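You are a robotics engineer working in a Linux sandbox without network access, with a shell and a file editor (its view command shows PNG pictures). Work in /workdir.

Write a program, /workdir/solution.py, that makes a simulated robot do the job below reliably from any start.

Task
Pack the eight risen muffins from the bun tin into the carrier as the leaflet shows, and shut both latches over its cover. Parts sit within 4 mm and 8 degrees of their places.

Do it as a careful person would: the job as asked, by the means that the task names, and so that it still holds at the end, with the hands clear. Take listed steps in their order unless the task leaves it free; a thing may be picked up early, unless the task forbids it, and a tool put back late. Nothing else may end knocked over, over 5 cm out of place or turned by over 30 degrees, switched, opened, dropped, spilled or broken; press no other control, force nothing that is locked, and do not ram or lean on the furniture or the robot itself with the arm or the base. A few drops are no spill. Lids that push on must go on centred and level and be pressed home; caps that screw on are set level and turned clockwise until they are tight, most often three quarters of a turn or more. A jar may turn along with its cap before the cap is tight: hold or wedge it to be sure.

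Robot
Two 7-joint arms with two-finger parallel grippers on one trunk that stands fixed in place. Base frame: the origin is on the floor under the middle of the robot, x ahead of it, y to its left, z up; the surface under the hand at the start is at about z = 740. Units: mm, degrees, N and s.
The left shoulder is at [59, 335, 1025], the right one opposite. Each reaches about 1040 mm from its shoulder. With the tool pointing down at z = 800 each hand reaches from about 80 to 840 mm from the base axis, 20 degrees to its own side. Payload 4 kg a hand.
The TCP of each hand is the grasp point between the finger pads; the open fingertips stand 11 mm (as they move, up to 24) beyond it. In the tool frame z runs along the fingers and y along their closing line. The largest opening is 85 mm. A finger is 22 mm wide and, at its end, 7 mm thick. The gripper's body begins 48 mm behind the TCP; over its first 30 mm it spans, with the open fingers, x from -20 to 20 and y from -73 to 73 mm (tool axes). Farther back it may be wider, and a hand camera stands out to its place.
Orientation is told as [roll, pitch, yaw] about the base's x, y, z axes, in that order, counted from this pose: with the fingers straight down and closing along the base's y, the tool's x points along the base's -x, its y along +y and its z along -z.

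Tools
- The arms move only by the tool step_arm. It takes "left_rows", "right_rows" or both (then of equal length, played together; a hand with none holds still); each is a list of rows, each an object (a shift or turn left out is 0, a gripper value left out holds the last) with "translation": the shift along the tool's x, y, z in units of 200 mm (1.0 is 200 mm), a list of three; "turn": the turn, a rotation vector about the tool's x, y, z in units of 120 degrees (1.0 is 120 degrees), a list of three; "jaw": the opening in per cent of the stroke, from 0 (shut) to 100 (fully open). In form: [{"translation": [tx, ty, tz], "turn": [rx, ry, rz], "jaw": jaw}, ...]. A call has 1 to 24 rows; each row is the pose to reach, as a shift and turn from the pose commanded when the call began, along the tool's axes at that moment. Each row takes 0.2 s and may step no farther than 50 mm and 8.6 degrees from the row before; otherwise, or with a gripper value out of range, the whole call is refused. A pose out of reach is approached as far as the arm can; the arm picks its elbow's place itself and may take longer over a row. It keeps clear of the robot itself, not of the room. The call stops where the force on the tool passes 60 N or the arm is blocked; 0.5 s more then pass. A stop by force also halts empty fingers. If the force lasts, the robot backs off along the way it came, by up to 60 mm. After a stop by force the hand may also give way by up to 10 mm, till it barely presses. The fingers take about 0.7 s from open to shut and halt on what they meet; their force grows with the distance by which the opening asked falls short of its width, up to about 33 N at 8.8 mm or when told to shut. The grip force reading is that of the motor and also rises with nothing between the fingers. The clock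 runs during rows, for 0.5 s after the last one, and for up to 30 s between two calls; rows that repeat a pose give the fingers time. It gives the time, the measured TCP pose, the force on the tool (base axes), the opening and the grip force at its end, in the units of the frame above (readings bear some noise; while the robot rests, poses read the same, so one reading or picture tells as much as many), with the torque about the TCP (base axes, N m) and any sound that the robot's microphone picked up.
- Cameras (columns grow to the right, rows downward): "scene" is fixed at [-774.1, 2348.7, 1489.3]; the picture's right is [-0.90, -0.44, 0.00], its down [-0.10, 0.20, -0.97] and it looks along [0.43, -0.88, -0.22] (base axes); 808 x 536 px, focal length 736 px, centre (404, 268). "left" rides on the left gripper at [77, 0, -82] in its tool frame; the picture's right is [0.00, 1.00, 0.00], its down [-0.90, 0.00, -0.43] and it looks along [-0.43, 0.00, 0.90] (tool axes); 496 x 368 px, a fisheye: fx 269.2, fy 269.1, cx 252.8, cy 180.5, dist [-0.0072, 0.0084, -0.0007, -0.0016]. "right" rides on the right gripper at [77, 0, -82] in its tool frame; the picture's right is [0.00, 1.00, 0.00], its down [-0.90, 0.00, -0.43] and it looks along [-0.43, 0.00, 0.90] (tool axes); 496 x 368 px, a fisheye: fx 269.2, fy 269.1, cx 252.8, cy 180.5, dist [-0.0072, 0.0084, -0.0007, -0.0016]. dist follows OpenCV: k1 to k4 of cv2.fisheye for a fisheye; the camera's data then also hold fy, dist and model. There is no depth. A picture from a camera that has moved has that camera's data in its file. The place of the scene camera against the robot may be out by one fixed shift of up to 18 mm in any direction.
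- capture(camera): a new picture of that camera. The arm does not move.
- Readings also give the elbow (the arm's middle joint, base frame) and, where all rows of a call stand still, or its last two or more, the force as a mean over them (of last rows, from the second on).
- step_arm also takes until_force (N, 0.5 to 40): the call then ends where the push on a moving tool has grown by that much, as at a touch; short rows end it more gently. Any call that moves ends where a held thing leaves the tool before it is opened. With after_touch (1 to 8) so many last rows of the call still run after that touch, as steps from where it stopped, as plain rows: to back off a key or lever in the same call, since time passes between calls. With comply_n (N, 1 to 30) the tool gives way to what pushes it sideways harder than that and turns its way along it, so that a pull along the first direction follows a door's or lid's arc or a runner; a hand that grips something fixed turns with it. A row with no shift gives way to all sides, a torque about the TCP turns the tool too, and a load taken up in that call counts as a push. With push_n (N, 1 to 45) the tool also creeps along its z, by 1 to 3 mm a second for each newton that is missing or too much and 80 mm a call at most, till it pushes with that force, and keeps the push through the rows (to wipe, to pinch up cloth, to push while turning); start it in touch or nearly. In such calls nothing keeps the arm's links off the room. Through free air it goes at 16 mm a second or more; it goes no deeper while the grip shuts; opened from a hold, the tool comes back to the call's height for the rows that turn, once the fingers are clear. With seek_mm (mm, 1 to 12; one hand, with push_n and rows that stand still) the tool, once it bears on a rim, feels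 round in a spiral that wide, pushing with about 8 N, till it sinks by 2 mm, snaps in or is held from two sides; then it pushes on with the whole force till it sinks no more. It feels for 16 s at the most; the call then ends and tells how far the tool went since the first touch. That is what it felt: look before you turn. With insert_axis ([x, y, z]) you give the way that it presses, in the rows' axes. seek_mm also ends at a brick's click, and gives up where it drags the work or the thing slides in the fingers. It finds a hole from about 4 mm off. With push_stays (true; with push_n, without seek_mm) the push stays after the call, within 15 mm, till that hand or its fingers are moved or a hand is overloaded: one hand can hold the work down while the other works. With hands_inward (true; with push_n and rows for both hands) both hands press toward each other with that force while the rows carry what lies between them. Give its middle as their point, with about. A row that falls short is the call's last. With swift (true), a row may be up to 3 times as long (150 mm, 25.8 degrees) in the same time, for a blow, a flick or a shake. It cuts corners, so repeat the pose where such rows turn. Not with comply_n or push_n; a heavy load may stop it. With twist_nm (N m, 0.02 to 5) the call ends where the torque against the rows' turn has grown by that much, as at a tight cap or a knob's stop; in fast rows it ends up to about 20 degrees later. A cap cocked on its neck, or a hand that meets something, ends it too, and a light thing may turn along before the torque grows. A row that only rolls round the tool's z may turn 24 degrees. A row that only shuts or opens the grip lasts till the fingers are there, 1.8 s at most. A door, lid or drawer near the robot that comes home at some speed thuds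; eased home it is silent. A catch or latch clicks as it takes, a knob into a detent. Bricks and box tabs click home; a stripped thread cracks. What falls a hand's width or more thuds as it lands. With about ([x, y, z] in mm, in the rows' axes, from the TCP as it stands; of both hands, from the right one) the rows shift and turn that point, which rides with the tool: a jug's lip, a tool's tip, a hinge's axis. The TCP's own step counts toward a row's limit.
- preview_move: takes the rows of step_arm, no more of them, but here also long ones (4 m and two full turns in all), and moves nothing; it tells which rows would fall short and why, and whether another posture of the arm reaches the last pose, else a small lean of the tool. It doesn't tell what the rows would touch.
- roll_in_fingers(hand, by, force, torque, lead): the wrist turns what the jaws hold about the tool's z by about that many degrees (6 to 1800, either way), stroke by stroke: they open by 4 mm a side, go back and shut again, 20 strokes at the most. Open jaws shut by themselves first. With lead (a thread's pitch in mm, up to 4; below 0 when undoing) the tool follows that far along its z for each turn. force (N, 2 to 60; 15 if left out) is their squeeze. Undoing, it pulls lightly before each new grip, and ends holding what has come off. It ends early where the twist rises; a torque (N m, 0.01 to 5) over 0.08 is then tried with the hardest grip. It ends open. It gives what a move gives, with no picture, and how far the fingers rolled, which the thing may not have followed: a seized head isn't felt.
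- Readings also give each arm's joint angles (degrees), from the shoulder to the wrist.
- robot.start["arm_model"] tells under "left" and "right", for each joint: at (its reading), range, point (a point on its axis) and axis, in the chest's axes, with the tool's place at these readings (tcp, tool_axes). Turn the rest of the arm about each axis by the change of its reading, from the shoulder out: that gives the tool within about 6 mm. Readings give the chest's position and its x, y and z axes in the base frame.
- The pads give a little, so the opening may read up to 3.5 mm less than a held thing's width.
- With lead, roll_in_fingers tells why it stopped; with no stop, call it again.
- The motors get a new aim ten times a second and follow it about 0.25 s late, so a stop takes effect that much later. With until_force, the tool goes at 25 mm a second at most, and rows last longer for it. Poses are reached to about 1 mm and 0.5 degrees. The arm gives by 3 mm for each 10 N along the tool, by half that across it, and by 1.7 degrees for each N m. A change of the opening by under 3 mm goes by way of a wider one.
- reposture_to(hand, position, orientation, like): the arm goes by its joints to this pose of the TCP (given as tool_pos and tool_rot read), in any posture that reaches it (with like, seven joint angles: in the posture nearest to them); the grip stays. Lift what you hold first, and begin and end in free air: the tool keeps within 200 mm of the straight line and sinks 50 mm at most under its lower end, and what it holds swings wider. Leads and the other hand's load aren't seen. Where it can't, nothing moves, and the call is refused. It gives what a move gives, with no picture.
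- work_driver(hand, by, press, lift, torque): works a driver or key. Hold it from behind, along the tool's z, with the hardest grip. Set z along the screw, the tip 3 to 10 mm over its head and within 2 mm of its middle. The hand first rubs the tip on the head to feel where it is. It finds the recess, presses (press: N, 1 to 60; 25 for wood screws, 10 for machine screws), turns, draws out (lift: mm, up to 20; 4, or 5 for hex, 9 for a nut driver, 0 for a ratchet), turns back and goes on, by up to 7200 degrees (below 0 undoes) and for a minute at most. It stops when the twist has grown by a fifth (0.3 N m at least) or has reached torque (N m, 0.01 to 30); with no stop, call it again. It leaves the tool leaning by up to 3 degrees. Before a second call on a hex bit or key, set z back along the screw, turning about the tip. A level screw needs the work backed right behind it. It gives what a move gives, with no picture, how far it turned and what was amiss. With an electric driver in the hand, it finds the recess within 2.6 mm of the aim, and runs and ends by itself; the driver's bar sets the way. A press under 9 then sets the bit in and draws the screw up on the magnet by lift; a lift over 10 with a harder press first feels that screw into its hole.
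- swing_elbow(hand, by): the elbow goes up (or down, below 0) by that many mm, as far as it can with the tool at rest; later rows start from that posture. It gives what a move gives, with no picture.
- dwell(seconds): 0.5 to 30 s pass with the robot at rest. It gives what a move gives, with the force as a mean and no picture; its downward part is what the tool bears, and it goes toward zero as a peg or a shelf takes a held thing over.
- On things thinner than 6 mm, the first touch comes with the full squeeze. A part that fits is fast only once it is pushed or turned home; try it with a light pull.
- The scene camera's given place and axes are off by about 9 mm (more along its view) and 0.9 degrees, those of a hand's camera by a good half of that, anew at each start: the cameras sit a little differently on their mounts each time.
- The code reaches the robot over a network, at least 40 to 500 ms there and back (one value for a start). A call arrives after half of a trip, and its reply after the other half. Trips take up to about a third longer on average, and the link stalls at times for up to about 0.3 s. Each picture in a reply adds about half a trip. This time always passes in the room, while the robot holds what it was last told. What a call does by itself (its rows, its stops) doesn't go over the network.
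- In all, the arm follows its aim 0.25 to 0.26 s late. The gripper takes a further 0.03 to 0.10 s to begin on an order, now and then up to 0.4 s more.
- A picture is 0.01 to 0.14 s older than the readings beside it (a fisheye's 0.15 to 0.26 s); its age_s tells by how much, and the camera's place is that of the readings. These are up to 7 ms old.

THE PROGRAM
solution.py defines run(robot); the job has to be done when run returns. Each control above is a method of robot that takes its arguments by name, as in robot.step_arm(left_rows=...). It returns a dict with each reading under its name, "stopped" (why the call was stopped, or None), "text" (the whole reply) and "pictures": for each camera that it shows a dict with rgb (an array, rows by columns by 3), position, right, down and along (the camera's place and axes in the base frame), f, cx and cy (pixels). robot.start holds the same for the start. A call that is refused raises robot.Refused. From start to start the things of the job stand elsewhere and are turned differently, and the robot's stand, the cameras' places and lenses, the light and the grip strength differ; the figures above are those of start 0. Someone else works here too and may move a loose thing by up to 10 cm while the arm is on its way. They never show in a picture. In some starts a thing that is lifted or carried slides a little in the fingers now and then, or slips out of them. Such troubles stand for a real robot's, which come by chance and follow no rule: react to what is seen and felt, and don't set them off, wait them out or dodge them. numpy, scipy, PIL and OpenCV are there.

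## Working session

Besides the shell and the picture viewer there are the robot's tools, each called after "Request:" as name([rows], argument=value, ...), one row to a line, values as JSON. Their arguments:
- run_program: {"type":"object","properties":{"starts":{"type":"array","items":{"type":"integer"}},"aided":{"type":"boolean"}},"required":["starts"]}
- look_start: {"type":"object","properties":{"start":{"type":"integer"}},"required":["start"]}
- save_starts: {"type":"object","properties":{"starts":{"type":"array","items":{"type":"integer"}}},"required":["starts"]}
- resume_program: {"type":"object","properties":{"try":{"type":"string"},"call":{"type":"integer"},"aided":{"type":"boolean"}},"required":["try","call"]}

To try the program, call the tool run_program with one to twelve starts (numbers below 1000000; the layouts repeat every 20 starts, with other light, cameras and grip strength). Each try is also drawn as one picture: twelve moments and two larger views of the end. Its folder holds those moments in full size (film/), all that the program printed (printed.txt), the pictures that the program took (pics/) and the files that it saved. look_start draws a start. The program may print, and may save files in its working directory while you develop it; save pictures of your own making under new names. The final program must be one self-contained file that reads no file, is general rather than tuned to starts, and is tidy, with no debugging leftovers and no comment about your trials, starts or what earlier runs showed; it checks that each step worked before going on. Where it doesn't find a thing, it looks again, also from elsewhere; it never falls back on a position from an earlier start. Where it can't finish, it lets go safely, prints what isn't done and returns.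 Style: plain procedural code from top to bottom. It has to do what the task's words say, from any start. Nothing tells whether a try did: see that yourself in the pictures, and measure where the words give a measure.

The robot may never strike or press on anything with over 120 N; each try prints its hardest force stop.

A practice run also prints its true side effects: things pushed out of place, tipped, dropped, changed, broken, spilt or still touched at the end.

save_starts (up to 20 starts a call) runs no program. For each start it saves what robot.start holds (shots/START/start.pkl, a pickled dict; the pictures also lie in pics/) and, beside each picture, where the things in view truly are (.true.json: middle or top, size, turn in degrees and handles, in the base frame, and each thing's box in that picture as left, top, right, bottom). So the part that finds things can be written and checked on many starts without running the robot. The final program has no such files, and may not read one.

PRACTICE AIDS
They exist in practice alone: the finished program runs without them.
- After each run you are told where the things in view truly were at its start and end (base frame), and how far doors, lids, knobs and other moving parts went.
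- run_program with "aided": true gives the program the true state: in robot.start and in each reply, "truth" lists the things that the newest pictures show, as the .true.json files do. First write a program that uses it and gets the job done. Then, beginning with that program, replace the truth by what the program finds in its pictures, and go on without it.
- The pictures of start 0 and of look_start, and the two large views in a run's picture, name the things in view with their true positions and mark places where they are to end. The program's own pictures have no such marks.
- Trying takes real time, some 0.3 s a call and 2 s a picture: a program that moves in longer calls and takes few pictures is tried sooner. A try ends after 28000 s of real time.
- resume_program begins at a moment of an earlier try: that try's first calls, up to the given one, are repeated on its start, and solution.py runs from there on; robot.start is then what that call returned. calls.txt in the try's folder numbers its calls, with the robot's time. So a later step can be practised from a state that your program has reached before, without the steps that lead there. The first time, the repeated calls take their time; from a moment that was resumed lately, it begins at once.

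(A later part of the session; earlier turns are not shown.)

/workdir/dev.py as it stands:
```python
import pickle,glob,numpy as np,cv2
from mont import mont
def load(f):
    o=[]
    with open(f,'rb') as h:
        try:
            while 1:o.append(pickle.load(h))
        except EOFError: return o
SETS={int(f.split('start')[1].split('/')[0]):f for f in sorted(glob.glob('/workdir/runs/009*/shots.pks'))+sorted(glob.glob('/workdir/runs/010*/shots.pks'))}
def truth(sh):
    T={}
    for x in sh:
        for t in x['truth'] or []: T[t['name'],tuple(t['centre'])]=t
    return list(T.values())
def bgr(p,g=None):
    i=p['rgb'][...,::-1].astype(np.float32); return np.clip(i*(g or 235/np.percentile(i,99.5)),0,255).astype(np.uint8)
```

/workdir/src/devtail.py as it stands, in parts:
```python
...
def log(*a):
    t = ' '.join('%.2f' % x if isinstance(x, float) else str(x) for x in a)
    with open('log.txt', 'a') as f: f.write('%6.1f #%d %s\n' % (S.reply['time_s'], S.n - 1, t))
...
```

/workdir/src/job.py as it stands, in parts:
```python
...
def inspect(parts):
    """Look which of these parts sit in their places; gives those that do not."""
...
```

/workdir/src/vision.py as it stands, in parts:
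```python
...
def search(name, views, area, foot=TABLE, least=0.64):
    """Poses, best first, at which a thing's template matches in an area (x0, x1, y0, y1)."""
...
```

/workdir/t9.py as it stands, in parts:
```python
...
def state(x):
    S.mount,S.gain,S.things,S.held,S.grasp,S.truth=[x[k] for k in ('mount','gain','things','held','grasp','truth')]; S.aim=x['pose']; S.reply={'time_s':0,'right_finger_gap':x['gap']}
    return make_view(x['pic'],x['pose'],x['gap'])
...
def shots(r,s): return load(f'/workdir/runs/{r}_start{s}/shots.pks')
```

Request:
run_program(starts=[200,201,202,204,206,207,209,210], aided=true)

```text
start 200: the program ran to its end; ended at 911 s after 522 calls; force stops 0; side effects: none; picture: runs/027_start200/film.png
truly, at the start (base frame, mm): carrier base middle [439.0, -152.0, 751.0], turned 81.0 degrees; flat deck middle [280.0, -431.0, 756.0], turned -91.0 degrees; legged deck middle [479.0, -392.0, 779.0], turned -86.0 degrees; small red muffin middle [297.0, 115.0, 759.0], turned -35.0 degrees; small yellow muffin middle [247.0, 286.0, 756.0], turned 131.0 degrees; small red muffin middle [271.0, -271.0, 756.0], turned 150.0 degrees; small yellow muffin middle [443.0, 115.0, 759.0], turned 106.0 degrees; small green muffin middle [604.0, 178.0, 756.0], turned -168.0 degrees; small pink muffin middle [277.0, -62.0, 756.0], turned -160.0 degrees; small green muffin middle [527.0, 59.0, 756.0], turned -77.0 degrees; small pink muffin middle [455.0, 277.0, 756.0], turned 122.0 degrees; carrier cover middle [421.0, -671.0, 801.0], turned 131.0 degrees; carrier left latch middle [421.0, -265.0, 755.0], turned to 65.0 degrees (shut 0.0, open 65.0); sunken muffin middle [370.0, 115.0, 755.0], turned 12.0 degrees;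 bun tin middle [370.0, 115.0, 748.0], turned -90.0 degrees; carrier leaflet middle [705.0, -110.0, 873.0], turned -95.0 degrees
truly, at the end (base frame, mm): carrier base middle [439.0, -151.0, 751.0], turned 80.0 degrees; flat deck middle [438.0, -152.0, 760.0], turned -10.0 degrees; legged deck middle [438.0, -152.0, 786.0], turned -10.0 degrees; small red muffin middle [470.0, -198.0, 763.0], turned -44.0 degrees; small yellow muffin middle [484.0, -120.0, 763.0], turned 76.0 degrees; small red muffin middle [406.0, -105.0, 763.0], turned 170.0 degrees; small yellow muffin middle [391.0, -184.0, 763.0], turned 95.0 degrees; small green muffin middle [471.0, -196.0, 812.0], turned 166.0 degrees; small pink muffin middle [393.0, -182.0, 812.0], turned 176.0 degrees; small green muffin middle [407.0, -106.0, 812.0], turned -70.0 degrees; small pink muffin middle [484.0, -119.0, 812.0], turned 82.0 degrees; carrier cover middle [438.0, -151.0, 817.0], turned -100.0 degrees; carrier left latch middle [422.0, -249.0, 763.0], turned to 0.1 degrees (shut 0.0, open 65.0); carrier right latch middle [456.0, -53.0, 763.0], turned to 0.0 degrees (shut 0.0, open 65.0); carrier leaflet middle [705.0, -110.0, 873.0], turned -95.0 degrees; folded blue t-shirt middle [542.0, 521.0, 771.0], turned -89.0 degrees
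truly, parts that move: carrier left latch turns from 0 (shut) to 65 (open) degrees: 65 at the start, 0.1 to 65 on the way, 0.1 at the end; carrier right latch turns from 0 (shut) to 65 (open) degrees: 65 at the start, 0 to 65 on the way, 0 at the end
Done: the muffins are packed and both latches are shut.

start 201: the program ran to its end; ended at 978 s after 507 calls; force stops 0; side effects: none; picture: runs/027_start201/film.png
truly, at the start (base frame, mm): carrier base middle [496.0, -193.0, 751.0], turned -174.0 degrees; flat deck middle [344.0, -443.0, 756.0], turned -89.0 degrees; legged deck middle [559.0, -439.0, 779.0], turned -84.0 degrees; small red muffin middle [317.0, -235.0, 756.0], turned -114.0 degrees; small yellow muffin middle [420.0, 138.0, 759.0], turned 40.0 degrees; small red muffin middle [493.0, -8.0, 759.0], turned 31.0 degrees; small yellow muffin middle [328.0, 254.0, 756.0], turned 82.0 degrees; small green muffin middle [347.0, 138.0, 759.0], turned -7.0 degrees; small pink muffin middle [444.0, 237.0, 756.0], turned -89.0 degrees; small green muffin middle [420.0, -8.0, 759.0], turned 125.0 degrees; small pink muffin middle [570.0, 131.0, 756.0], turned -109.0 degrees; carrier cover middle [415.0, -723.0, 801.0], turned 15.0 degrees; sunken muffin middle [420.0, 65.0, 755.0], turned 12.0 degrees; bun tin middle [420.0, 65.0, 748.0], turned -90.0 degrees; carrier right latch middle [382.0, -205.0, 755.0], turned to 65.0 degrees (shut 0.0, open 65.0); carrier left latch middle [610.0, -181.0, 755.0], turned to 65.0 degrees (shut 0.0, open 65.0)
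truly, at the end (base frame, mm): carrier base middle [497.0, -193.0, 751.0], turned -174.0 degrees; flat deck middle [498.0, -194.0, 760.0], turned -83.0 degrees; legged deck middle [498.0, -193.0, 786.0], turned -83.0 degrees; small red muffin middle [531.0, -151.0, 763.0], turned -106.0 degrees; small yellow muffin middle [456.0, -160.0, 763.0], turned 48.0 degrees; small red muffin middle [463.0, -237.0, 763.0], turned 38.0 degrees; small yellow muffin middle [541.0, -229.0, 763.0], turned 28.0 degrees; small green muffin middle [464.0, -237.0, 812.0], turned -45.0 degrees; small pink muffin middle [542.0, -228.0, 812.0], turned -126.0 degrees; small green muffin middle [533.0, -149.0, 812.0], turned 102.0 degrees; small pink muffin middle [455.0, -158.0, 812.0], turned -72.0 degrees; carrier cover middle [498.0, -193.0, 817.0], turned 6.0 degrees; carrier right latch middle [398.0, -204.0, 763.0], turned to 0.1 degrees (shut 0.0, open 65.0); carrier left latch middle [596.0, -183.0, 763.0], turned to 0.0 degrees (shut 0.0, open 65.0); carrier leaflet middle [741.0, -99.0, 873.0], turned -89.0 degrees; sunken muffin middle [420.0, 65.0, 755.0], turned 12.0 degrees
truly, parts that move: carrier right latch turns from 0 (shut) to 65 (open) degrees: 65 at the start, 0.1 to 65 on the way, 0.1 at the end; carrier left latch turns from 0 (shut) to 65 (open) degrees: 65 at the start, 0 to 65 on the way, 0 at the end
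Done: the muffins are packed and both latches are shut.

start 202: the program ran to its end; ended at 1149 s after 606 calls; force stops 0; side effects: none; picture: runs/027_start202/film.png
truly, at the start (base frame, mm): carrier base middle [468.0, -202.0, 751.0], turned -110.0 degrees; flat deck middle [335.0, -457.0, 756.0], turned -93.0 degrees; legged deck middle [525.0, -433.0, 779.0], turned -91.0 degrees; small red muffin middle [347.0, 65.0, 759.0], turned -35.0 degrees; small yellow muffin middle [590.0, 17.0, 756.0], turned -66.0 degrees; small red muffin middle [562.0, 100.0, 756.0], turned -176.0 degrees; small yellow muffin middle [634.0, 213.0, 756.0], turned 50.0 degrees; small green muffin middle [347.0, 138.0, 759.0], turned -7.0 degrees; small pink muffin middle [347.0, -8.0, 759.0], turned 78.0 degrees; small green muffin middle [420.0, -8.0, 759.0], turned 125.0 degrees; small pink muffin middle [445.0, 247.0, 756.0], turned 117.0 degrees; carrier cover middle [433.0, -679.0, 801.0], turned -1.0 degrees; sunken muffin middle [420.0, 65.0, 755.0], turned 12.0 degrees; bun tin middle [420.0, 65.0, 748.0], turned -90.0 degrees; carrier left latch middle [508.0, -95.0, 755.0], turned to 65.0 degrees (shut 0.0, open 65.0); carrier right latch middle [429.0, -310.0, 755.0], turned to 65.0 degrees (shut 0.0, open 65.0)
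truly, at the end (base frame, mm): carrier base middle [469.0, -201.0, 751.0], turned -110.0 degrees; flat deck middle [469.0, -200.0, 760.0], turned -21.0 degrees; legged deck middle [469.0, -199.0, 786.0], turned -21.0 degrees; small red muffin middle [445.0, -149.0, 763.0], turned -55.0 degrees; small yellow muffin middle [417.0, -223.0, 763.0], turned -86.0 degrees; small red muffin middle [490.0, -251.0, 763.0], turned -150.0 degrees; small yellow muffin middle [520.0, -177.0, 763.0], turned 30.0 degrees; small green muffin middle [492.0, -248.0, 812.0], turned -63.0 degrees; small pink muffin middle [418.0, -221.0, 812.0], turned 48.0 degrees; small green muffin middle [446.0, -148.0, 812.0], turned 104.0 degrees; small pink muffin middle [521.0, -176.0, 812.0], turned 81.0 degrees; carrier cover middle [470.0, -201.0, 817.0], turned 70.0 degrees; carrier right latch middle [435.0, -294.0, 763.0], turned to 0.1 degrees (shut 0.0, open 65.0); carrier left latch middle [504.0, -108.0, 763.0], turned to 0.0 degrees (shut 0.0, open 65.0); carrier leaflet middle [752.0, -203.0, 873.0], turned -93.0 degrees; sunken muffin middle [420.0, 65.0, 755.0], turned 12.0 degrees
truly, parts that move: carrier left latch turns from 0 (shut) to 65 (open) degrees: 65 at the start, 0 to 65 on the way, 0 at the end; carrier right latch turns from 0 (shut) to 65 (open) degrees: 65 at the start, 0.1 to 65 on the way, 0.1 at the end
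Done: the muffins are packed and both latches are shut.

start 204: the program ran to its end; ended at 1003 s after 547 calls; force stops 0; side effects: none; picture: runs/027_start204/film.png
truly, at the start (base frame, mm): carrier base middle [440.0, -133.0, 751.0], turned -97.0 degrees; flat deck middle [294.0, -423.0, 756.0], turned -82.0 degrees; legged deck middle [484.0, -374.0, 779.0], turned -86.0 degrees; small red muffin middle [297.0, 115.0, 759.0], turned -35.0 degrees; small yellow muffin middle [370.0, 188.0, 759.0], turned 40.0 degrees; small red muffin middle [527.0, 31.0, 756.0], turned 107.0 degrees; small yellow muffin middle [443.0, 115.0, 759.0], turned 106.0 degrees; small green muffin middle [387.0, 311.0, 756.0], turned 136.0 degrees; small pink muffin middle [276.0, 257.0, 756.0], turned -136.0 degrees; small green muffin middle [276.0, -240.0, 756.0], turned -166.0 degrees; small pink muffin middle [497.0, 251.0, 757.0], turned -133.0 degrees; carrier cover middle [354.0, -647.0, 801.0], turned 19.0 degrees; carrier left latch middle [454.0, -20.0, 755.0], turned to 65.0 degrees (shut 0.0, open 65.0); sunken muffin middle [370.0, 115.0, 755.0], turned 12.0 degrees; bun tin middle [370.0, 115.0, 748.0], turned -90.0 degrees; carrier right latch middle [426.0, -247.0, 755.0], turned to 65.0 degrees (shut 0.0, open 65.0)
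truly, at the end (base frame, mm): carrier base middle [440.0, -137.0, 751.0], turned -97.0 degrees; flat deck middle [440.0, -138.0, 760.0], turned -7.0 degrees; legged deck middle [440.0, -139.0, 786.0], turned -7.0 degrees; small red muffin middle [475.0, -183.0, 763.0], turned -41.0 degrees; small yellow muffin middle [484.0, -103.0, 763.0], turned 4.0 degrees; small red muffin middle [406.0, -95.0, 763.0], turned 116.0 degrees; small yellow muffin middle [396.0, -173.0, 763.0], turned 98.0 degrees; small green muffin middle [474.0, -182.0, 812.0], turned 98.0 degrees; small pink muffin middle [484.0, -107.0, 812.0], turned 174.0 degrees; small green muffin middle [405.0, -96.0, 812.0], turned -157.0 degrees; small pink muffin middle [396.0, -173.0, 812.0], turned -154.0 degrees; carrier cover middle [440.0, -138.0, 817.0], turned 83.0 degrees; carrier right latch middle [427.0, -236.0, 763.0], turned to 0.1 degrees (shut 0.0, open 65.0); carrier left latch middle [453.0, -38.0, 763.0], turned to 0.0 degrees (shut 0.0, open 65.0); carrier leaflet middle [706.0, -164.0, 873.0], turned -88.0 degrees; folded blue t-shirt middle [542.0, 521.0, 771.0], turned -89.0 degrees
truly, parts that move: carrier left latch turns from 0 (shut) to 65 (open) degrees: 65 at the start, -0 to 65 on the way, 0 at the end; carrier right latch turns from 0 (shut) to 65 (open) degrees: 65 at the start, 0.1 to 65 on the way, 0.1 at the end
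Done: the muffins are packed and both latches are shut.

start 206: the program ran to its end; ended at 719 s after 357 calls; force stops 0; side effects: none; picture: runs/027_start206/film.png
truly, at the start (base frame, mm): carrier base middle [451.0, -197.0, 751.0], turned -2.0 degrees; flat deck middle [289.0, -470.0, 756.0], turned -101.0 degrees; legged deck middle [491.0, -443.0, 779.0], turned -90.0 degrees; small red muffin middle [539.0, 105.0, 756.0], turned 141.0 degrees; small yellow muffin middle [542.0, 9.0, 756.0], turned 159.0 degrees; small red muffin middle [443.0, -8.0, 759.0], turned 31.0 degrees; small yellow muffin middle [443.0, 65.0, 759.0], turned 106.0 degrees; small green muffin middle [358.0, 230.0, 756.0], turned -81.0 degrees; small pink muffin middle [297.0, -8.0, 759.0], turned 78.0 degrees; small green muffin middle [370.0, -8.0, 759.0], turned 125.0 degrees; small pink muffin middle [264.0, -98.0, 756.0], turned -127.0 degrees; carrier cover middle [365.0, -704.0, 801.0], turned -112.0 degrees; sunken muffin middle [370.0, 65.0, 755.0], turned 12.0 degrees; bun tin middle [370.0, 65.0, 748.0], turned -90.0 degrees; carrier right latch middle [566.0, -201.0, 755.0], turned to 65.0 degrees (shut 0.0, open 65.0); carrier leaflet middle [705.0, -153.0, 873.0], turned -91.0 degrees
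truly, at the end (base frame, mm): carrier base middle [451.0, -197.0, 751.0], turned -2.0 degrees; flat deck middle [351.0, -333.0, 786.0], turned -60.0 degrees; legged deck middle [491.0, -443.0, 779.0], turned -90.0 degrees; small red muffin middle [539.0, 105.0, 756.0], turned 141.0 degrees; small yellow muffin middle [542.0, 9.0, 756.0], turned 159.0 degrees; small red muffin middle [443.0, -8.0, 759.0], turned 31.0 degrees; small yellow muffin middle [443.0, 65.0, 759.0], turned 106.0 degrees; small green muffin middle [358.0, 230.0, 756.0], turned -81.0 degrees; small pink muffin middle [297.0, -8.0, 759.0], turned 78.0 degrees; small green muffin middle [370.0, -8.0, 759.0], turned 125.0 degrees; small pink muffin middle [264.0, -98.0, 756.0], turned -127.0 degrees; carrier cover middle [365.0, -704.0, 801.0], turned -112.0 degrees; folded blue t-shirt middle [542.0, 471.0, 771.0], turned -89.0 degrees; carrier left latch middle [337.0, -193.0, 755.0], turned to 65.0 degrees (shut 0.0, open 65.0); carrier right latch middle [566.0, -201.0, 755.0], turned to 65.0 degrees (shut 0.0, open 65.0); folded navy t-shirt middle [545.0, 475.0, 750.0], turned -91.0 degrees
truly, parts that move: carrier right latch turns from 0 (shut) to 65 (open) degrees: 65 at the start, 65 to 65 on the way, 65 at the end; carrier left latch turns from 0 (shut) to 65 (open) degrees: 65 at the start, 65 to 65 on the way, 65 at the end
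Stopped (could not seat: flat deck). Not done: flat deck, lower muffins, legged deck, upper muffins, cover, latches.

start 207: the program ran to its end; ended at 1044 s after 598 calls; force stops 0; side effects: none; picture: runs/027_start207/film.png
truly, at the start (base frame, mm): carrier base middle [349.0, -271.0, 751.0], turned 18.0 degrees; flat deck middle [311.0, -511.0, 756.0], turned -92.0 degrees; legged deck middle [488.0, -504.0, 779.0], turned -93.0 degrees; small red muffin middle [483.0, 184.0, 756.0], turned -83.0 degrees; small yellow muffin middle [535.0, -46.0, 756.0], turned 79.0 degrees; small red muffin middle [443.0, -58.0, 759.0], turned 31.0 degrees; small yellow muffin middle [403.0, 208.0, 756.0], turned -176.0 degrees; small green muffin middle [311.0, 167.0, 756.0], turned 60.0 degrees; small pink muffin middle [297.0, -58.0, 759.0], turned 78.0 degrees; small green muffin middle [370.0, -58.0, 759.0], turned 125.0 degrees; small pink muffin middle [638.0, 17.0, 756.0], turned 7.0 degrees; carrier cover middle [417.0, -746.0, 801.0], turned 114.0 degrees; carrier right latch middle [458.0, -236.0, 755.0], turned to 65.0 degrees (shut 0.0, open 65.0); carrier leaflet middle [712.0, -377.0, 873.0], turned -89.0 degrees; sunken muffin middle [370.0, 15.0, 755.0], turned 12.0 degrees; bun tin middle [370.0, 15.0, 748.0], turned -90.0 degrees
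truly, at the end (base frame, mm): carrier base middle [347.0, -272.0, 751.0], turned 18.0 degrees; flat deck middle [348.0, -272.0, 760.0], turned -72.0 degrees; legged deck middle [348.0, -271.0, 786.0], turned -72.0 degrees; small red muffin middle [322.0, -323.0, 763.0], turned -125.0 degrees; small yellow muffin middle [298.0, -247.0, 763.0], turned 82.0 degrees; small red muffin middle [373.0, -222.0, 763.0], turned 50.0 degrees; small yellow muffin middle [398.0, -297.0, 763.0], turned 142.0 degrees; small green muffin middle [323.0, -319.0, 812.0], turned 21.0 degrees; small pink muffin middle [299.0, -245.0, 812.0], turned 94.0 degrees; small green muffin middle [374.0, -222.0, 812.0], turned 97.0 degrees; small pink muffin middle [398.0, -295.0, 812.0], turned -21.0 degrees; carrier cover middle [348.0, -273.0, 817.0], turned -162.0 degrees; carrier left latch middle [253.0, -303.0, 763.0], turned to 0.1 degrees (shut 0.0, open 65.0); carrier right latch middle [442.0, -241.0, 763.0], turned to 0.0 degrees (shut 0.0, open 65.0); folded blue t-shirt middle [542.0, 421.0, 771.0], turned -89.0 degrees
truly, parts that move: carrier right latch turns from 0 (shut) to 65 (open) degrees: 65 at the start, 0 to 65 on the way, 0 at the end; carrier left latch turns from 0 (shut) to 65 (open) degrees: 65 at the start, 0.1 to 65 on the way, 0.1 at the end
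Done: the muffins are packed and both latches are shut.

start 209: the program ran to its end; ended at 935 s after 512 calls; force stops 0; side effects: none; picture: runs/027_start209/film.png
truly, at the start (base frame, mm): carrier base middle [462.0, -164.0, 751.0], turned -98.0 degrees; flat deck middle [290.0, -394.0, 756.0], turned -87.0 degrees; legged deck middle [503.0, -384.0, 779.0], turned -93.0 degrees; small red muffin middle [297.0, 115.0, 759.0], turned -35.0 degrees; small yellow muffin middle [354.0, 314.0, 756.0], turned -89.0 degrees; small red muffin middle [297.0, -83.0, 756.0], turned 73.0 degrees; small yellow muffin middle [530.0, 67.0, 756.0], turned 86.0 degrees; small green muffin middle [297.0, 188.0, 759.0], turned -7.0 degrees; small pink muffin middle [249.0, 283.0, 756.0], turned -23.0 degrees; small green muffin middle [370.0, 42.0, 759.0], turned 125.0 degrees; small pink muffin middle [543.0, 167.0, 756.0], turned -160.0 degrees; carrier cover middle [415.0, -593.0, 801.0], turned -177.0 degrees; carrier right latch middle [447.0, -278.0, 755.0], turned to 65.0 degrees (shut 0.0, open 65.0); sunken muffin middle [370.0, 115.0, 755.0], turned 12.0 degrees; bun tin middle [370.0, 115.0, 748.0], turned -90.0 degrees; carrier leaflet middle [695.0, -63.0, 873.0], turned -89.0 degrees
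truly, at the end (base frame, mm): carrier base middle [462.0, -162.0, 751.0], turned -98.0 degrees; flat deck middle [462.0, -163.0, 760.0], turned -8.0 degrees; legged deck middle [463.0, -163.0, 786.0], turned -8.0 degrees; small red muffin middle [496.0, -208.0, 763.0], turned -42.0 degrees; small yellow muffin middle [508.0, -128.0, 763.0], turned -128.0 degrees; small red muffin middle [428.0, -118.0, 763.0], turned 49.0 degrees; small yellow muffin middle [418.0, -197.0, 763.0], turned 94.0 degrees; small green muffin middle [497.0, -208.0, 812.0], turned -63.0 degrees; small pink muffin middle [508.0, -129.0, 812.0], turned -75.0 degrees; small green muffin middle [429.0, -118.0, 812.0], turned 102.0 degrees; small pink muffin middle [418.0, -197.0, 812.0], turned 162.0 degrees; carrier cover middle [463.0, -162.0, 817.0], turned -98.0 degrees; carrier right latch middle [449.0, -260.0, 763.0], turned to 0.1 degrees (shut 0.0, open 65.0); carrier left latch middle [476.0, -63.0, 763.0], turned to 0.0 degrees (shut 0.0, open 65.0); carrier leaflet middle [695.0, -63.0, 873.0], turned -89.0 degrees; folded blue t-shirt middle [542.0, 521.0, 771.0], turned -89.0 degrees
truly, parts that move: carrier right latch turns from 0 (shut) to 65 (open) degrees: 65 at the start, 0.1 to 65 on the way, 0.1 at the end; carrier left latch turns from 0 (shut) to 65 (open) degrees: 65 at the start, 0 to 65 on the way, 0 at the end
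Done: the muffins are packed and both latches are shut.

start 210: the program ran to its end; ended at 1930 s after 1164 calls; force stops 0; side effects: none; picture: runs/027_start210/film.png
truly, at the start (base frame, mm): carrier base middle [369.0, -121.0, 751.0], turned 93.0 degrees; flat deck middle [345.0, -379.0, 756.0], turned -87.0 degrees; legged deck middle [540.0, -382.0, 779.0], turned 95.0 degrees; small red muffin middle [312.0, 283.0, 756.0], turned 17.0 degrees; small yellow muffin middle [413.0, 283.0, 756.0], turned 122.0 degrees; small red muffin middle [635.0, 66.0, 756.0], turned -27.0 degrees; small yellow muffin middle [593.0, -94.0, 756.0], turned 8.0 degrees; small green muffin middle [587.0, 204.0, 756.0], turned -164.0 degrees; small pink muffin middle [347.0, 42.0, 759.0], turned 78.0 degrees; small green muffin middle [420.0, 42.0, 759.0], turned 125.0 degrees; small pink muffin middle [503.0, 298.0, 756.0], turned -69.0 degrees; carrier cover middle [492.0, -655.0, 801.0], turned 44.0 degrees; carrier left latch middle [374.0, -236.0, 755.0], turned to 65.0 degrees (shut 0.0, open 65.0); sunken muffin middle [420.0, 115.0, 755.0], turned 12.0 degrees; bun tin middle [420.0, 115.0, 748.0], turned -90.0 degrees; carrier leaflet middle [757.0, -218.0, 873.0], turned -93.0 degrees
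truly, at the end (base frame, mm): carrier base middle [371.0, -163.0, 751.0], turned 93.0 degrees; flat deck middle [372.0, -165.0, 760.0], turned 3.0 degrees; legged deck middle [372.0, -166.0, 786.0], turned -177.0 degrees; small red muffin middle [412.0, -201.0, 763.0], turned -24.0 degrees; small yellow muffin middle [409.0, -122.0, 763.0], turned 94.0 degrees; small red muffin middle [331.0, -126.0, 763.0], turned -21.0 degrees; small yellow muffin middle [334.0, -205.0, 763.0], turned 12.0 degrees; small green muffin middle [412.0, -201.0, 812.0], turned -175.0 degrees; small pink muffin middle [336.0, -205.0, 812.0], turned -8.0 degrees; small green muffin middle [331.0, -130.0, 813.0], turned 116.0 degrees; small pink muffin middle [408.0, -126.0, 812.0], turned -99.0 degrees; carrier cover middle [374.0, -192.0, 835.0], turned 93.0 degrees; carrier left latch middle [377.0, -278.0, 755.0], turned to 65.0 degrees (shut 0.0, open 65.0)
truly, parts that move: carrier left latch turns from 0 (shut) to 65 (open) degrees: 65 at the start, 65 to 65 on the way, 65 at the end; carrier right latch turns from 0 (shut) to 65 (open) degrees: 59.6 at the start, 59.6 to 60.5 on the way, 60.5 at the end
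Stopped (could not seat: cover). Not done: cover, latches.
```

```bash
cd /workdir && cat > ev2.py <<'E'
import sys,glob,re
for f in sorted(glob.glob(f'/workdir/runs/{sys.argv[1]}_start{sys.argv[2] if len(sys.argv)>2 else "*"}/log.txt')):
    L=open(f).read().splitlines(); print('==',f.split('/')[-2],L[-1][:12]); n=0
    for l in L:
        l=re.sub(r' +',' ',l).strip(); l=re.sub(r'(\d)\.0\b',r'\1',l)
        show=bool(re.search(r'inject lies|not there|refind|error|Trace|propped|inspect.*False|rejects',l)) or ('stop' in l and 'held thing' not in l)
        if 'inject drop' in l: print('   drop',l.split()[1],l.split('drop')[1][:24]); continue
        m=re.search(r'touch .*? \[(.*?)\]',l)
        if m: d=[float(x) for x in m[1].split()]; show=abs(d[2])>3
        if show and n<int(sys.argv[3] if len(sys.argv)>3 else 14): print('  ',l.split(' ',1)[1].replace('inject ','')[:110]); n+=1
E
python ev2.py 027
```

```text
== 027_start200  909.1 #133 
   drop #11  flat deck [-28.7 -50.9 
   #12 lies ('flat deck', 407, -233, 787, 15)
   #13 inspect flat deck [-33.3 -84.4 28.6 -44.5 -13.3 5.4] 0.96 False
   drop #21  flat deck [-29.7 -75.2 
   #22 lies ('flat deck', 408, -233, 787, 14)
   #23 inspect flat deck [-32.4 -84.4 28.5 -44.5 -13.1 5.4] 0.95 False
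   drop #55  legged deck [ 8.1 -48.2
   #57 inspect legged deck [ 12.1 -66.7 -3.2 -24.1 1.2 2.3] 0.99 False
   drop #65  legged deck [ 15.9 -68.
   #67 inspect legged deck [ 13.5 -65.5 -2.7 -23.5 2.2 -0.9] 0.97 False
   drop #99  cover [ -6.1 -184. 0. -
   #100 lies ('carrier cover', 445, -366, 813, 8)
   #101 inspect rejects cover [426.9 -63.4 710.7 170.3 0. 0. ] 0.35
   #109 propped cover [ 450.7 -367.5 752.3 17.9 2.5 -2.4] 0.57 0.82
   drop #109  cover [ 6.1 -222.6 0. -
   #110 lies ('carrier cover', 460, -378, 813, 7)
   #111 inspect rejects cover [ 515.8 -180.5 769.3 80.9 0. 0. ] 0.27
   #118 propped cover [ 467.4 -377.6 752.3 28.3 3.2 -2.3] 0.69 0.91
   #121 touch cover [ 0.5 0.6 4.7 0.1 -0.2 -0.2] True
   #123 touch cover [-0.4 0.4 3.4 0.2 0.2 0. ] True
== 027_start201  975.8 #131 
   drop #11  flat deck [-101.7 -166.
   drop #21  flat deck [0. 0. 0. 0. 
   #23 inspect flat deck [-13.9 -23.9 19.2 -0.3 -0.2 0.2] 0.97 False
   drop #55  legged deck [0. 0. 0. 0
   #56 lies ('legged deck', 498, -209, 791, 4)
   #57 inspect legged deck [ 2.7 -18.1 4.6 0.2 -3.8 -0.3] 0.92 False
   drop #89  cover [ -28.9 -186.9 0.
   #91 inspect rejects cover [ 525.2 -272. 763.1 6. 0. 0. ] 0.24
   drop #99  cover [0. 0. 0. 0. 0. 0
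   #100 lies ('carrier cover', 501, -295, 838, 28)
   #101 inspect rejects cover [ 472.1 -113.7 741.1 3.9 0. 0. ] 0.25
   #109 not there any more cover
   #111 inspect rejects cover [ 481.6 -114.3 739.7 2.7 0. 0. ] 0.15
   #118 propped cover [ 488.9 -302.6 763.7 -4.3 9.3 3.3] 0.28 0.76
   #119 propped cover [ 505.4 -265.1 786.3 -3.6 28.5 -2.9] 0.58 0.75
   #121 touch cover [-0.8 0.6 3.8 0.1 -0.1 0.2] True
== 027_start202 1146.8 #161 
   drop #11  flat deck [ -80. -152.6
   #12 lies ('flat deck', 361, -396, 781, 16)
   #20 propped flat deck [ 364.9 -396.2 765.6 13.2 -0.4 -16.4] 0.30 0.88
   #21 stop out of reach [ 355.3 -396.4 809.9 4.5 15.4 -164.3] [-67.4, 59.7, -86, 144.9, 92.1, 60, -66]
   #30 propped flat deck [ 364. -396.1 765.3 13.2 -0.2 -16.3] 0.34 0.91
   #31 stop out of reach [ 355.9 -395.9 805.9 4.3 15.2 -164.7] [-66.9, 61, -85.9, 144.9, 92.8, 61.1, -66.9]
   #40 propped flat deck [ 364.7 -396. 765.2 13.3 -0.1 -16.2] 0.36 0.89
   drop #41  flat deck [ -95.9 -201.
   drop #75  legged deck [ 31.2 -102
   #84 propped legged deck [ 531.9 -329.8 743. 48. 2.2 -1.6] 0.65 0.99
   drop #85  legged deck [ 61.8 -131
   #94 propped legged deck [ 529.6 -323.8 743.1 51.6 2.1 -1.1] 0.71 0.99
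   drop #119  cover [ -16.2 -222.5 0.
   #121 inspect rejects cover [ 533.4 -262.3 751.2 69.6 0. 0. ] 0.22
   drop #129  cover [ -4.2 -122.9 0. 
   #130 lies ('carrier cover', 440, -387, 830, 21)
   #138 propped cover [ 519.1 -134.8 716.4 160.1 -7.8 -6.1] 0.49 0.75
   #141 inspect rejects cover [ 530. -265.4 727.6 63.7 0. 0. ] 0.14
   #149 propped cover [ 447.4 -370.3 770.5 53.6 15.9 -9.7] 0.48 0.88
== 027_start204 1000.8 #141 
   drop #11  flat deck [-29.1 -58.2 
   #12 lies ('flat deck', 385, -243, 796, 12)
   #20 propped flat deck [ 386.9 -246.8 780.9 52.6 -9.9 -6.2] 0.42 0.92
   drop #21  flat deck [ -57. -105.5
   #22 lies ('flat deck', 386, -243, 796, 12)
   #30 propped flat deck [ 387.6 -246.3 780.6 52.5 -9.9 -6.3] 0.46 0.92
   drop #55  legged deck [ 8.6 -47.9
   #57 inspect legged deck [ 13.1 -67.6 -3.4 -25.3 1.4 2.5] 0.98 False
   drop #65  legged deck [ 17.4 -70.
   #67 inspect legged deck [ 14.9 -66.2 -3.4 -24.4 1.6 0.1] 0.97 False
   #99 not there any more cover
   #101 inspect rejects cover [423.7 -47.6 733.5 172.5 0. 0. ] 0.22
   drop #109  cover [ -13.3 -219.3 0.
   #111 inspect rejects cover [ 516.4 -183.9 753.9 82.8 0. 0. ] 0.21
   drop #119  cover [ -2.1 -29.9 0. -
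   #120 lies ('carrier cover', 438, -160, 835, 14)
   #121 inspect cover [ -2.2 -35.8 15.1 0.2 0. 0. ] 0.71 False
   #129 propped cover [ 438.5 -147.5 775.7 82.7 12.4 -0.8] 0.82 0.98
== 027_start206  715.2 #109 
   drop #11  flat deck [ -62.9 -104.
   #12 lies ('flat deck', 351, -333, 786, 16)
   #20 propped flat deck [ 355.2 -334.8 770.2 30.7 -6.1 -15.2] 0.40 0.90
   #21 stop out of reach [ 347.7 -331.1 829.7 13.3 9.2 -145.9] [-44.7, 51.1, -86, 145.2, 84.3, 64.6, -67.5]
   #30 propped flat deck [ 355.4 -334.9 770.1 30.8 -6. -15.2] 0.44 0.91
   #31 stop out of reach [ 346.8 -331.1 829.8 12.2 10.4 -151.9] [-44.6, 50.8, -85.9, 145.2, 84, 64.3, -73.5]
   #40 propped flat deck [ 355.3 -334.9 770. 30.8 -6.1 -15.2] 0.39 0.91
   #41 stop out of reach [ 347.6 -330.4 829.5 13.2 9. -146.1] [-44.4, 51, -85.9, 145, 83.9, 64.5, -67.5]
   #50 propped flat deck [ 355.6 -334.8 770.2 30.7 -6. -15.2] 0.42 0.91
   #51 stop out of reach [ 348. -330.6 830. 13.2 8.9 -145.9] [-44.5, 50.9, -85.9, 144.8, 83.7, 64.4, -66.9]
   #60 propped flat deck [ 355.4 -334.9 769.9 30.8 -6.1 -15.2] 0.40 0.92
   #61 stop out of reach [ 347.2 -330.3 829.8 13.2 9.3 -146. ] [-44.5, 50.9, -85.9, 145.2, 84.2, 64.3, -67.8]
   #70 propped flat deck [ 355.4 -334.8 769.9 30.8 -6. -15.2] 0.41 0.91
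   #71 stop out of reach [ 346.5 -330.8 833.1 12.1 10.6 -151.6] [-45.4, 49.4, -85.8, 145.1, 83.4, 62.7, -72.1]
   #80 propped flat deck [ 355. -334.9 770. 30.7 -6.1 -15.1] 0.42 0.88
== 027_start207 1041.6 #161 
   drop #11  flat deck [ 0. 0. 24. 0
   #13 inspect flat deck [ -7.7 -51.3 19.7 -7.3 0.1 0.1] 0.95 False
   drop #21  flat deck [ -3.8 -25.9 
   #23 inspect flat deck [ -7.9 -51.8 19.1 -7.1 -0.4 0.3] 0.96 False
   drop #55  legged deck [ 108.9 -18
   drop #65  legged deck [ 64.1 -101
   #74 propped legged deck [ 426.7 -390.9 742.9 -0.7 2.6 0.3] 0.53 0.99
   #98 propped cover [ 417.6 -737.9 737.7 113.4 4. -0.6] 0.85 1.00
   drop #99  cover [ 13.6 -95.2 0. -
   #100 lies ('carrier cover', 348, -370, 838, 28)
   #108 propped cover [ 341.8 -384. 766.6 -2.8 6.5 2. ] 0.53 0.73
   #109 not there any more cover
   #119 not there any more cover
   #128 propped cover [ 424.9 -224.2 712.3 108.1 9.8 3.6] 0.49 0.68
   #129 not there any more cover
   #138 propped cover [ 344.5 -339.7 780.8 -3.3 29.2 0.5] 0.50 0.74
   drop #139  cover [ -3.2 -132. -21.
   #140 lies ('carrier cover', 348, -369, 839, 29)
   #141 inspect rejects cover [ 418.4 -215.8 732.6 108.6 0. 0. ] 0.36
   #148 propped cover [ 348.7 -339.6 782.7 -5.6 28.4 -1.9] 0.56 0.73
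== 027_start209  933.2 #131 
   drop #11  flat deck [ -85.3 -115.
   #12 lies ('flat deck', 326, -335, 764, 5)
   #20 propped flat deck [ 327.4 -333.4 748.8 16.4 4.8 -0.7] 0.50 0.94
   drop #21  flat deck [-54.3 -69.2 
   #22 lies ('flat deck', 366, -269, 785, 16)
   #30 propped flat deck [ 371. -269.7 769.7 41.3 -4.8 -15.3] 0.46 0.91
   drop #55  legged deck [ 43. -220.
   drop #65  legged deck [ 33.8 -163
   drop #99  cover [ -19.9 -183.7 0.
   #100 lies ('carrier cover', 430, -390, 814, 6)
   #101 inspect rejects cover [451.9 -77.8 742.6 172.6 0. 0. ] 0.26
   #109 propped cover [ 432.8 -382.4 753.5 38.7 6. -1.1] 0.73 0.99
   drop #109  cover [ -24.4 -175. 0. 
   #110 lies ('carrier cover', 429, -402, 814, 6)
   #111 inspect rejects cover [454. -78.1 741.9 -7.2 0. 0. ] 0.27
   #119 propped cover [ 431.3 -395.6 753. 38.6 5.6 -0.9] 0.68 0.88
== 027_start210 1927.4 #299 
   drop #11  flat deck [ -20.4 -214.
   drop #21  flat deck [ -18.1 -182.
   #22 lies ('flat deck', 349, -341, 768, 9)
   #30 propped flat deck [ 348.5 -338.6 752.3 16.6 8.7 2.7] 0.60 0.84
   drop #55  legged deck [ 46.9 -71.
   #57 inspect legged deck [ 65.2 -88.3 -3. -34.4 1.4 1.7] 0.98 False
   drop #65  legged deck [0. 0. 0. 0
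   #66 lies ('legged deck', 370, -129, 794, 7)
   #67 inspect legged deck [ 6.5 -8.9 8.2 -6.6 -0.8 -6.3] 0.95 False
   drop #99  cover [ 14.6 -62.8 0. 0
   #100 lies ('carrier cover', 369, -237, 837, 27)
   #101 inspect rejects cover [388.5 -35.3 748.4 2.6 0. 0. ] 0.28
   #101 inspect rejects cover [ 367.3 -210. 777.2 93.8 0. 0. ] 0.33
   #108 propped cover [ 363.9 -236.9 757.7 92.8 11.3 3.7] 0.61 0.96
   #109 propped cover [ 365.4 -211.3 780.6 93.9 24.3 2.5] 0.72 0.92
   drop #109  cover [0. 0. 0. 0. 0. 0
   #110 lies ('carrier cover', 368, -143, 836, 13)
   #111 inspect cover [ -0.4 -33. 10.8 1.1 0. 0. ] 0.72 False
   #121 touch cover [ 1.3 1.5 57.5 0. 0.1 0.2] True
   #123 touch cover [-0.2 -0.4 55.1 0. -0. 0.3] True
```

```bash
cd /workdir && sed 's/  */ /g' runs/027_start210/log.txt | grep -vE "muffins show|things" | awk '{n=substr($2,2)+0; if(n>=110 && n<=146) print}' | cut -c1-120 | head -70; cat > t21.py <<'E'
exec(open('t9.py').read())
np.set_printoptions(precision=1,suppress=True)
ims=[]
for a in sys.argv[2:]:
    s,i=a.split(':'); x=shots(sys.argv[1],s)[int(i)]; v=state(x); ims.append(bgr(v)); cv2.putText(ims[-1],a,(20,30),0,0.8,(0,0,255),2)
while len(ims)%3: ims.append(ims[0]*0)
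cv2.imwrite('v/a.png',np.vstack([np.hstack(ims[i:i+3]) for i in range(0,len(ims),3)]))
E
python t21.py 027 207:100 207:108 207:109 210:111 210:113 210:115
```

```text
 787.2 #110 inject lies ('carrier cover', 368.0, -143.0, 836.0, 13)
 790.6 #111 track legged deck [-0.1 0.8 0.1] 0.77
 790.6 #111 base [ 0.1 -1.4 -0. ] 0.04
 790.6 #111 inspect cover [ -0.4 -33. 10.8 1.1 0. 0. ] 0.72 False
 839.3 #119 pick cover (0, -86) [-0. 0.6 0. 0. 0. 0. ]
 839.3 #119 truth cover [-8.6 0.2 8.2] -0.21 tilt 13 0.00
 847.3 #120 grasp [0.6 0.1 0.8] [0. 0. 0.] 0.54
 847.3 #120 truth cover [-9. -0.7 7.9] -0.31 tilt 13 0.00
 847.3 #120 track legged deck [-0.3 -0.1 -0. ] 0.83
 852.3 #121 grasp [ 2.3 0.3 -2. ] [0. 0. 0.] 0.57
 852.3 #121 truth cover [-5.2 0.8 6. ] -0.21 tilt 11 0.00
 852.3 #121 track legged deck [-0.1 0.2 -0. ] 0.60
 853.8 #121 touch cover [ 1.3 1.5 57.5 0. 0.1 0.2] True
 857.5 #122 grasp [-2.5 -0.3 1.7] [0. 0. 0.] 0.57
 857.5 #122 truth cover [-6.8 0.3 7.2] -0.21 tilt 11 0.00
 857.5 #122 track legged deck [ 0.1 0.4 -0.1] 0.91
 862.5 #123 grasp [ 1.6 0.3 -1.8] [0. 0. 0.] 0.65
 862.5 #123 truth cover [-6.9 -0. 7.4] -0.21 tilt 11 0.00
 862.5 #123 track legged deck [ 0.2 -0. -0. ] 0.60
 864.0 #123 touch cover [-0.2 -0.4 55.1 0. -0. 0.3] True
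 867.6 #124 grasp [-0.5 0. -0. ] [0. 0. 0.] 0.64
 867.6 #124 truth cover [-7.2 0.2 8. ] -0.21 tilt 10 0.00
 867.6 #124 track legged deck [-0.2 -0.1 0.3] 0.86
 872.8 #125 grasp [ 1.1 0.1 -1.3] [0. 0. 0.] 0.69
 872.8 #125 truth cover [-6.8 0.5 8. ] -0.21 tilt 10 0.00
 872.8 #125 track legged deck [-0.1 0. -0.2] 0.56
 874.3 #125 touch cover [ 0.3 0.2 55.1 -0. 0.1 0.1] True
 877.9 #126 grasp [-0.2 0.2 -0.3] [0. 0. 0.] 0.69
 877.9 #126 truth cover [-6.9 0.1 7.4] -0.21 tilt 10 0.00
 877.9 #126 track legged deck [0.3 0.2 0. ] 0.82
 882.9 #127 grasp [ 1.7 0.4 -2.1] [0. 0. 0.] 0.65
 882.9 #127 truth cover [-4.6 0.4 5. ] -0.21 tilt 10 0.00
 882.9 #127 track legged deck [-0.1 -0.4 0.2] 0.58
 884.7 #127 touch cover [ 1.1 2. 49.3 -0. 0.1 -0. ] True
 888.5 #128 grasp [-2.5 -0.3 1.3] [0. 0. 0.] 0.67
 888.5 #128 truth cover [-6.7 0.5 6.7] -0.21 tilt 9 0.00
 888.5 #128 track legged deck [ 0.1 0.1 -0.1] 0.80
 893.9 #129 grasp [ 1.6 -0.2 -1.7] [0. 0. 0.] 0.67
 893.9 #129 truth cover [-5.9 -0.2 6.7] -0.21 tilt 9 0.10
 893.9 #129 track legged deck [-0.4 0.2 0. ] 0.49
 895.4 #129 touch cover [ 0.6 0.6 46.7 -0. 0.1 0.1] True
 899.1 #130 grasp [-0.1 0.1 -1.4] [0. 0. 0.] 0.71
 899.1 #130 truth cover [-5.4 0.4 6.7] -0.21 tilt 8 0.10
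 899.1 #130 track legged deck [ 0.2 -0.5 0.2] 0.78
 904.7 #131 grasp [ 2. 0.4 -2.8] [0. 0. 0.] 0.69
 904.7 #131 truth cover [-2.8 0.5 3.5] -0.21 tilt 8 0.00
 904.7 #131 track legged deck [-0. -0.1 -0.1] 0.63
 906.2 #131 touch cover [ 0.7 2.5 48.1 -0.1 0.1 0.1] True
 922.1 #132 inject lies ('carrier cover', 369.0, -150.0, 835.0, 14)
 925.6 #133 track legged deck [ 0.8 -4.7 0.8] 0.63
 925.6 #133 base [-0.5 1.7 -0.3] 0.08
 925.6 #133 inspect cover [ -0.4 -37.5 12.4 -0.6 0. 0. ] 0.61 False
 970.1 #141 pick cover (0, -87) [-0.2 2.7 0. 0.6 0. 0. ]
 970.1 #141 truth cover [-8.8 -0.3 5.6] 0.38 tilt 14 0.00
 978.3 #142 grasp [0.3 0.2 3.2] [0. 0. 0.] 0.55
 978.3 #142 truth cover [-8. 0.5 8.5] 0.48 tilt 14 0.10
 978.3 #142 track legged deck [-0. -0.2 -0.1] 0.98
 983.1 #143 grasp [ 1. 0.3 -0.7] [0. 0. 0.] 0.56
 983.1 #143 truth cover [-7.9 -0.3 8.6] 0.48 tilt 14 0.10
 983.1 #143 track legged deck [-0.1 3.6 0.1] 0.60
 984.5 #143 touch cover [ 0.5 -3.4 57.9 0.1 -0. 0.1] True
 988.0 #144 grasp [-0.6 -0.1 0.3] [0. 0. 0.] 0.53
 988.0 #144 truth cover [-7.8 0.4 8.9] 0.48 tilt 13 0.10
 988.0 #144 track legged deck [-0.1 0.1 -0. ] 0.96
 993.1 #145 grasp [ 0.7 -0.1 -2.4] [0. 0. 0.] 0.61
 993.1 #145 truth cover [-5.1 -0. 5.8] 0.48 tilt 11 0.10
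 993.1 #145 track legged deck [-0.2 -0.1 -0.1] 0.55
 994.7 #145 touch cover [-0.1 0.9 57.5 0.1 0. 0.1] True
 998.2 #146 grasp [-1.9 -0.1 1.2] [0. 0. 0.] 0.61
 998.2 #146 truth cover [-4.9 0.1 5.8] 0.48 tilt 11 0.10
```

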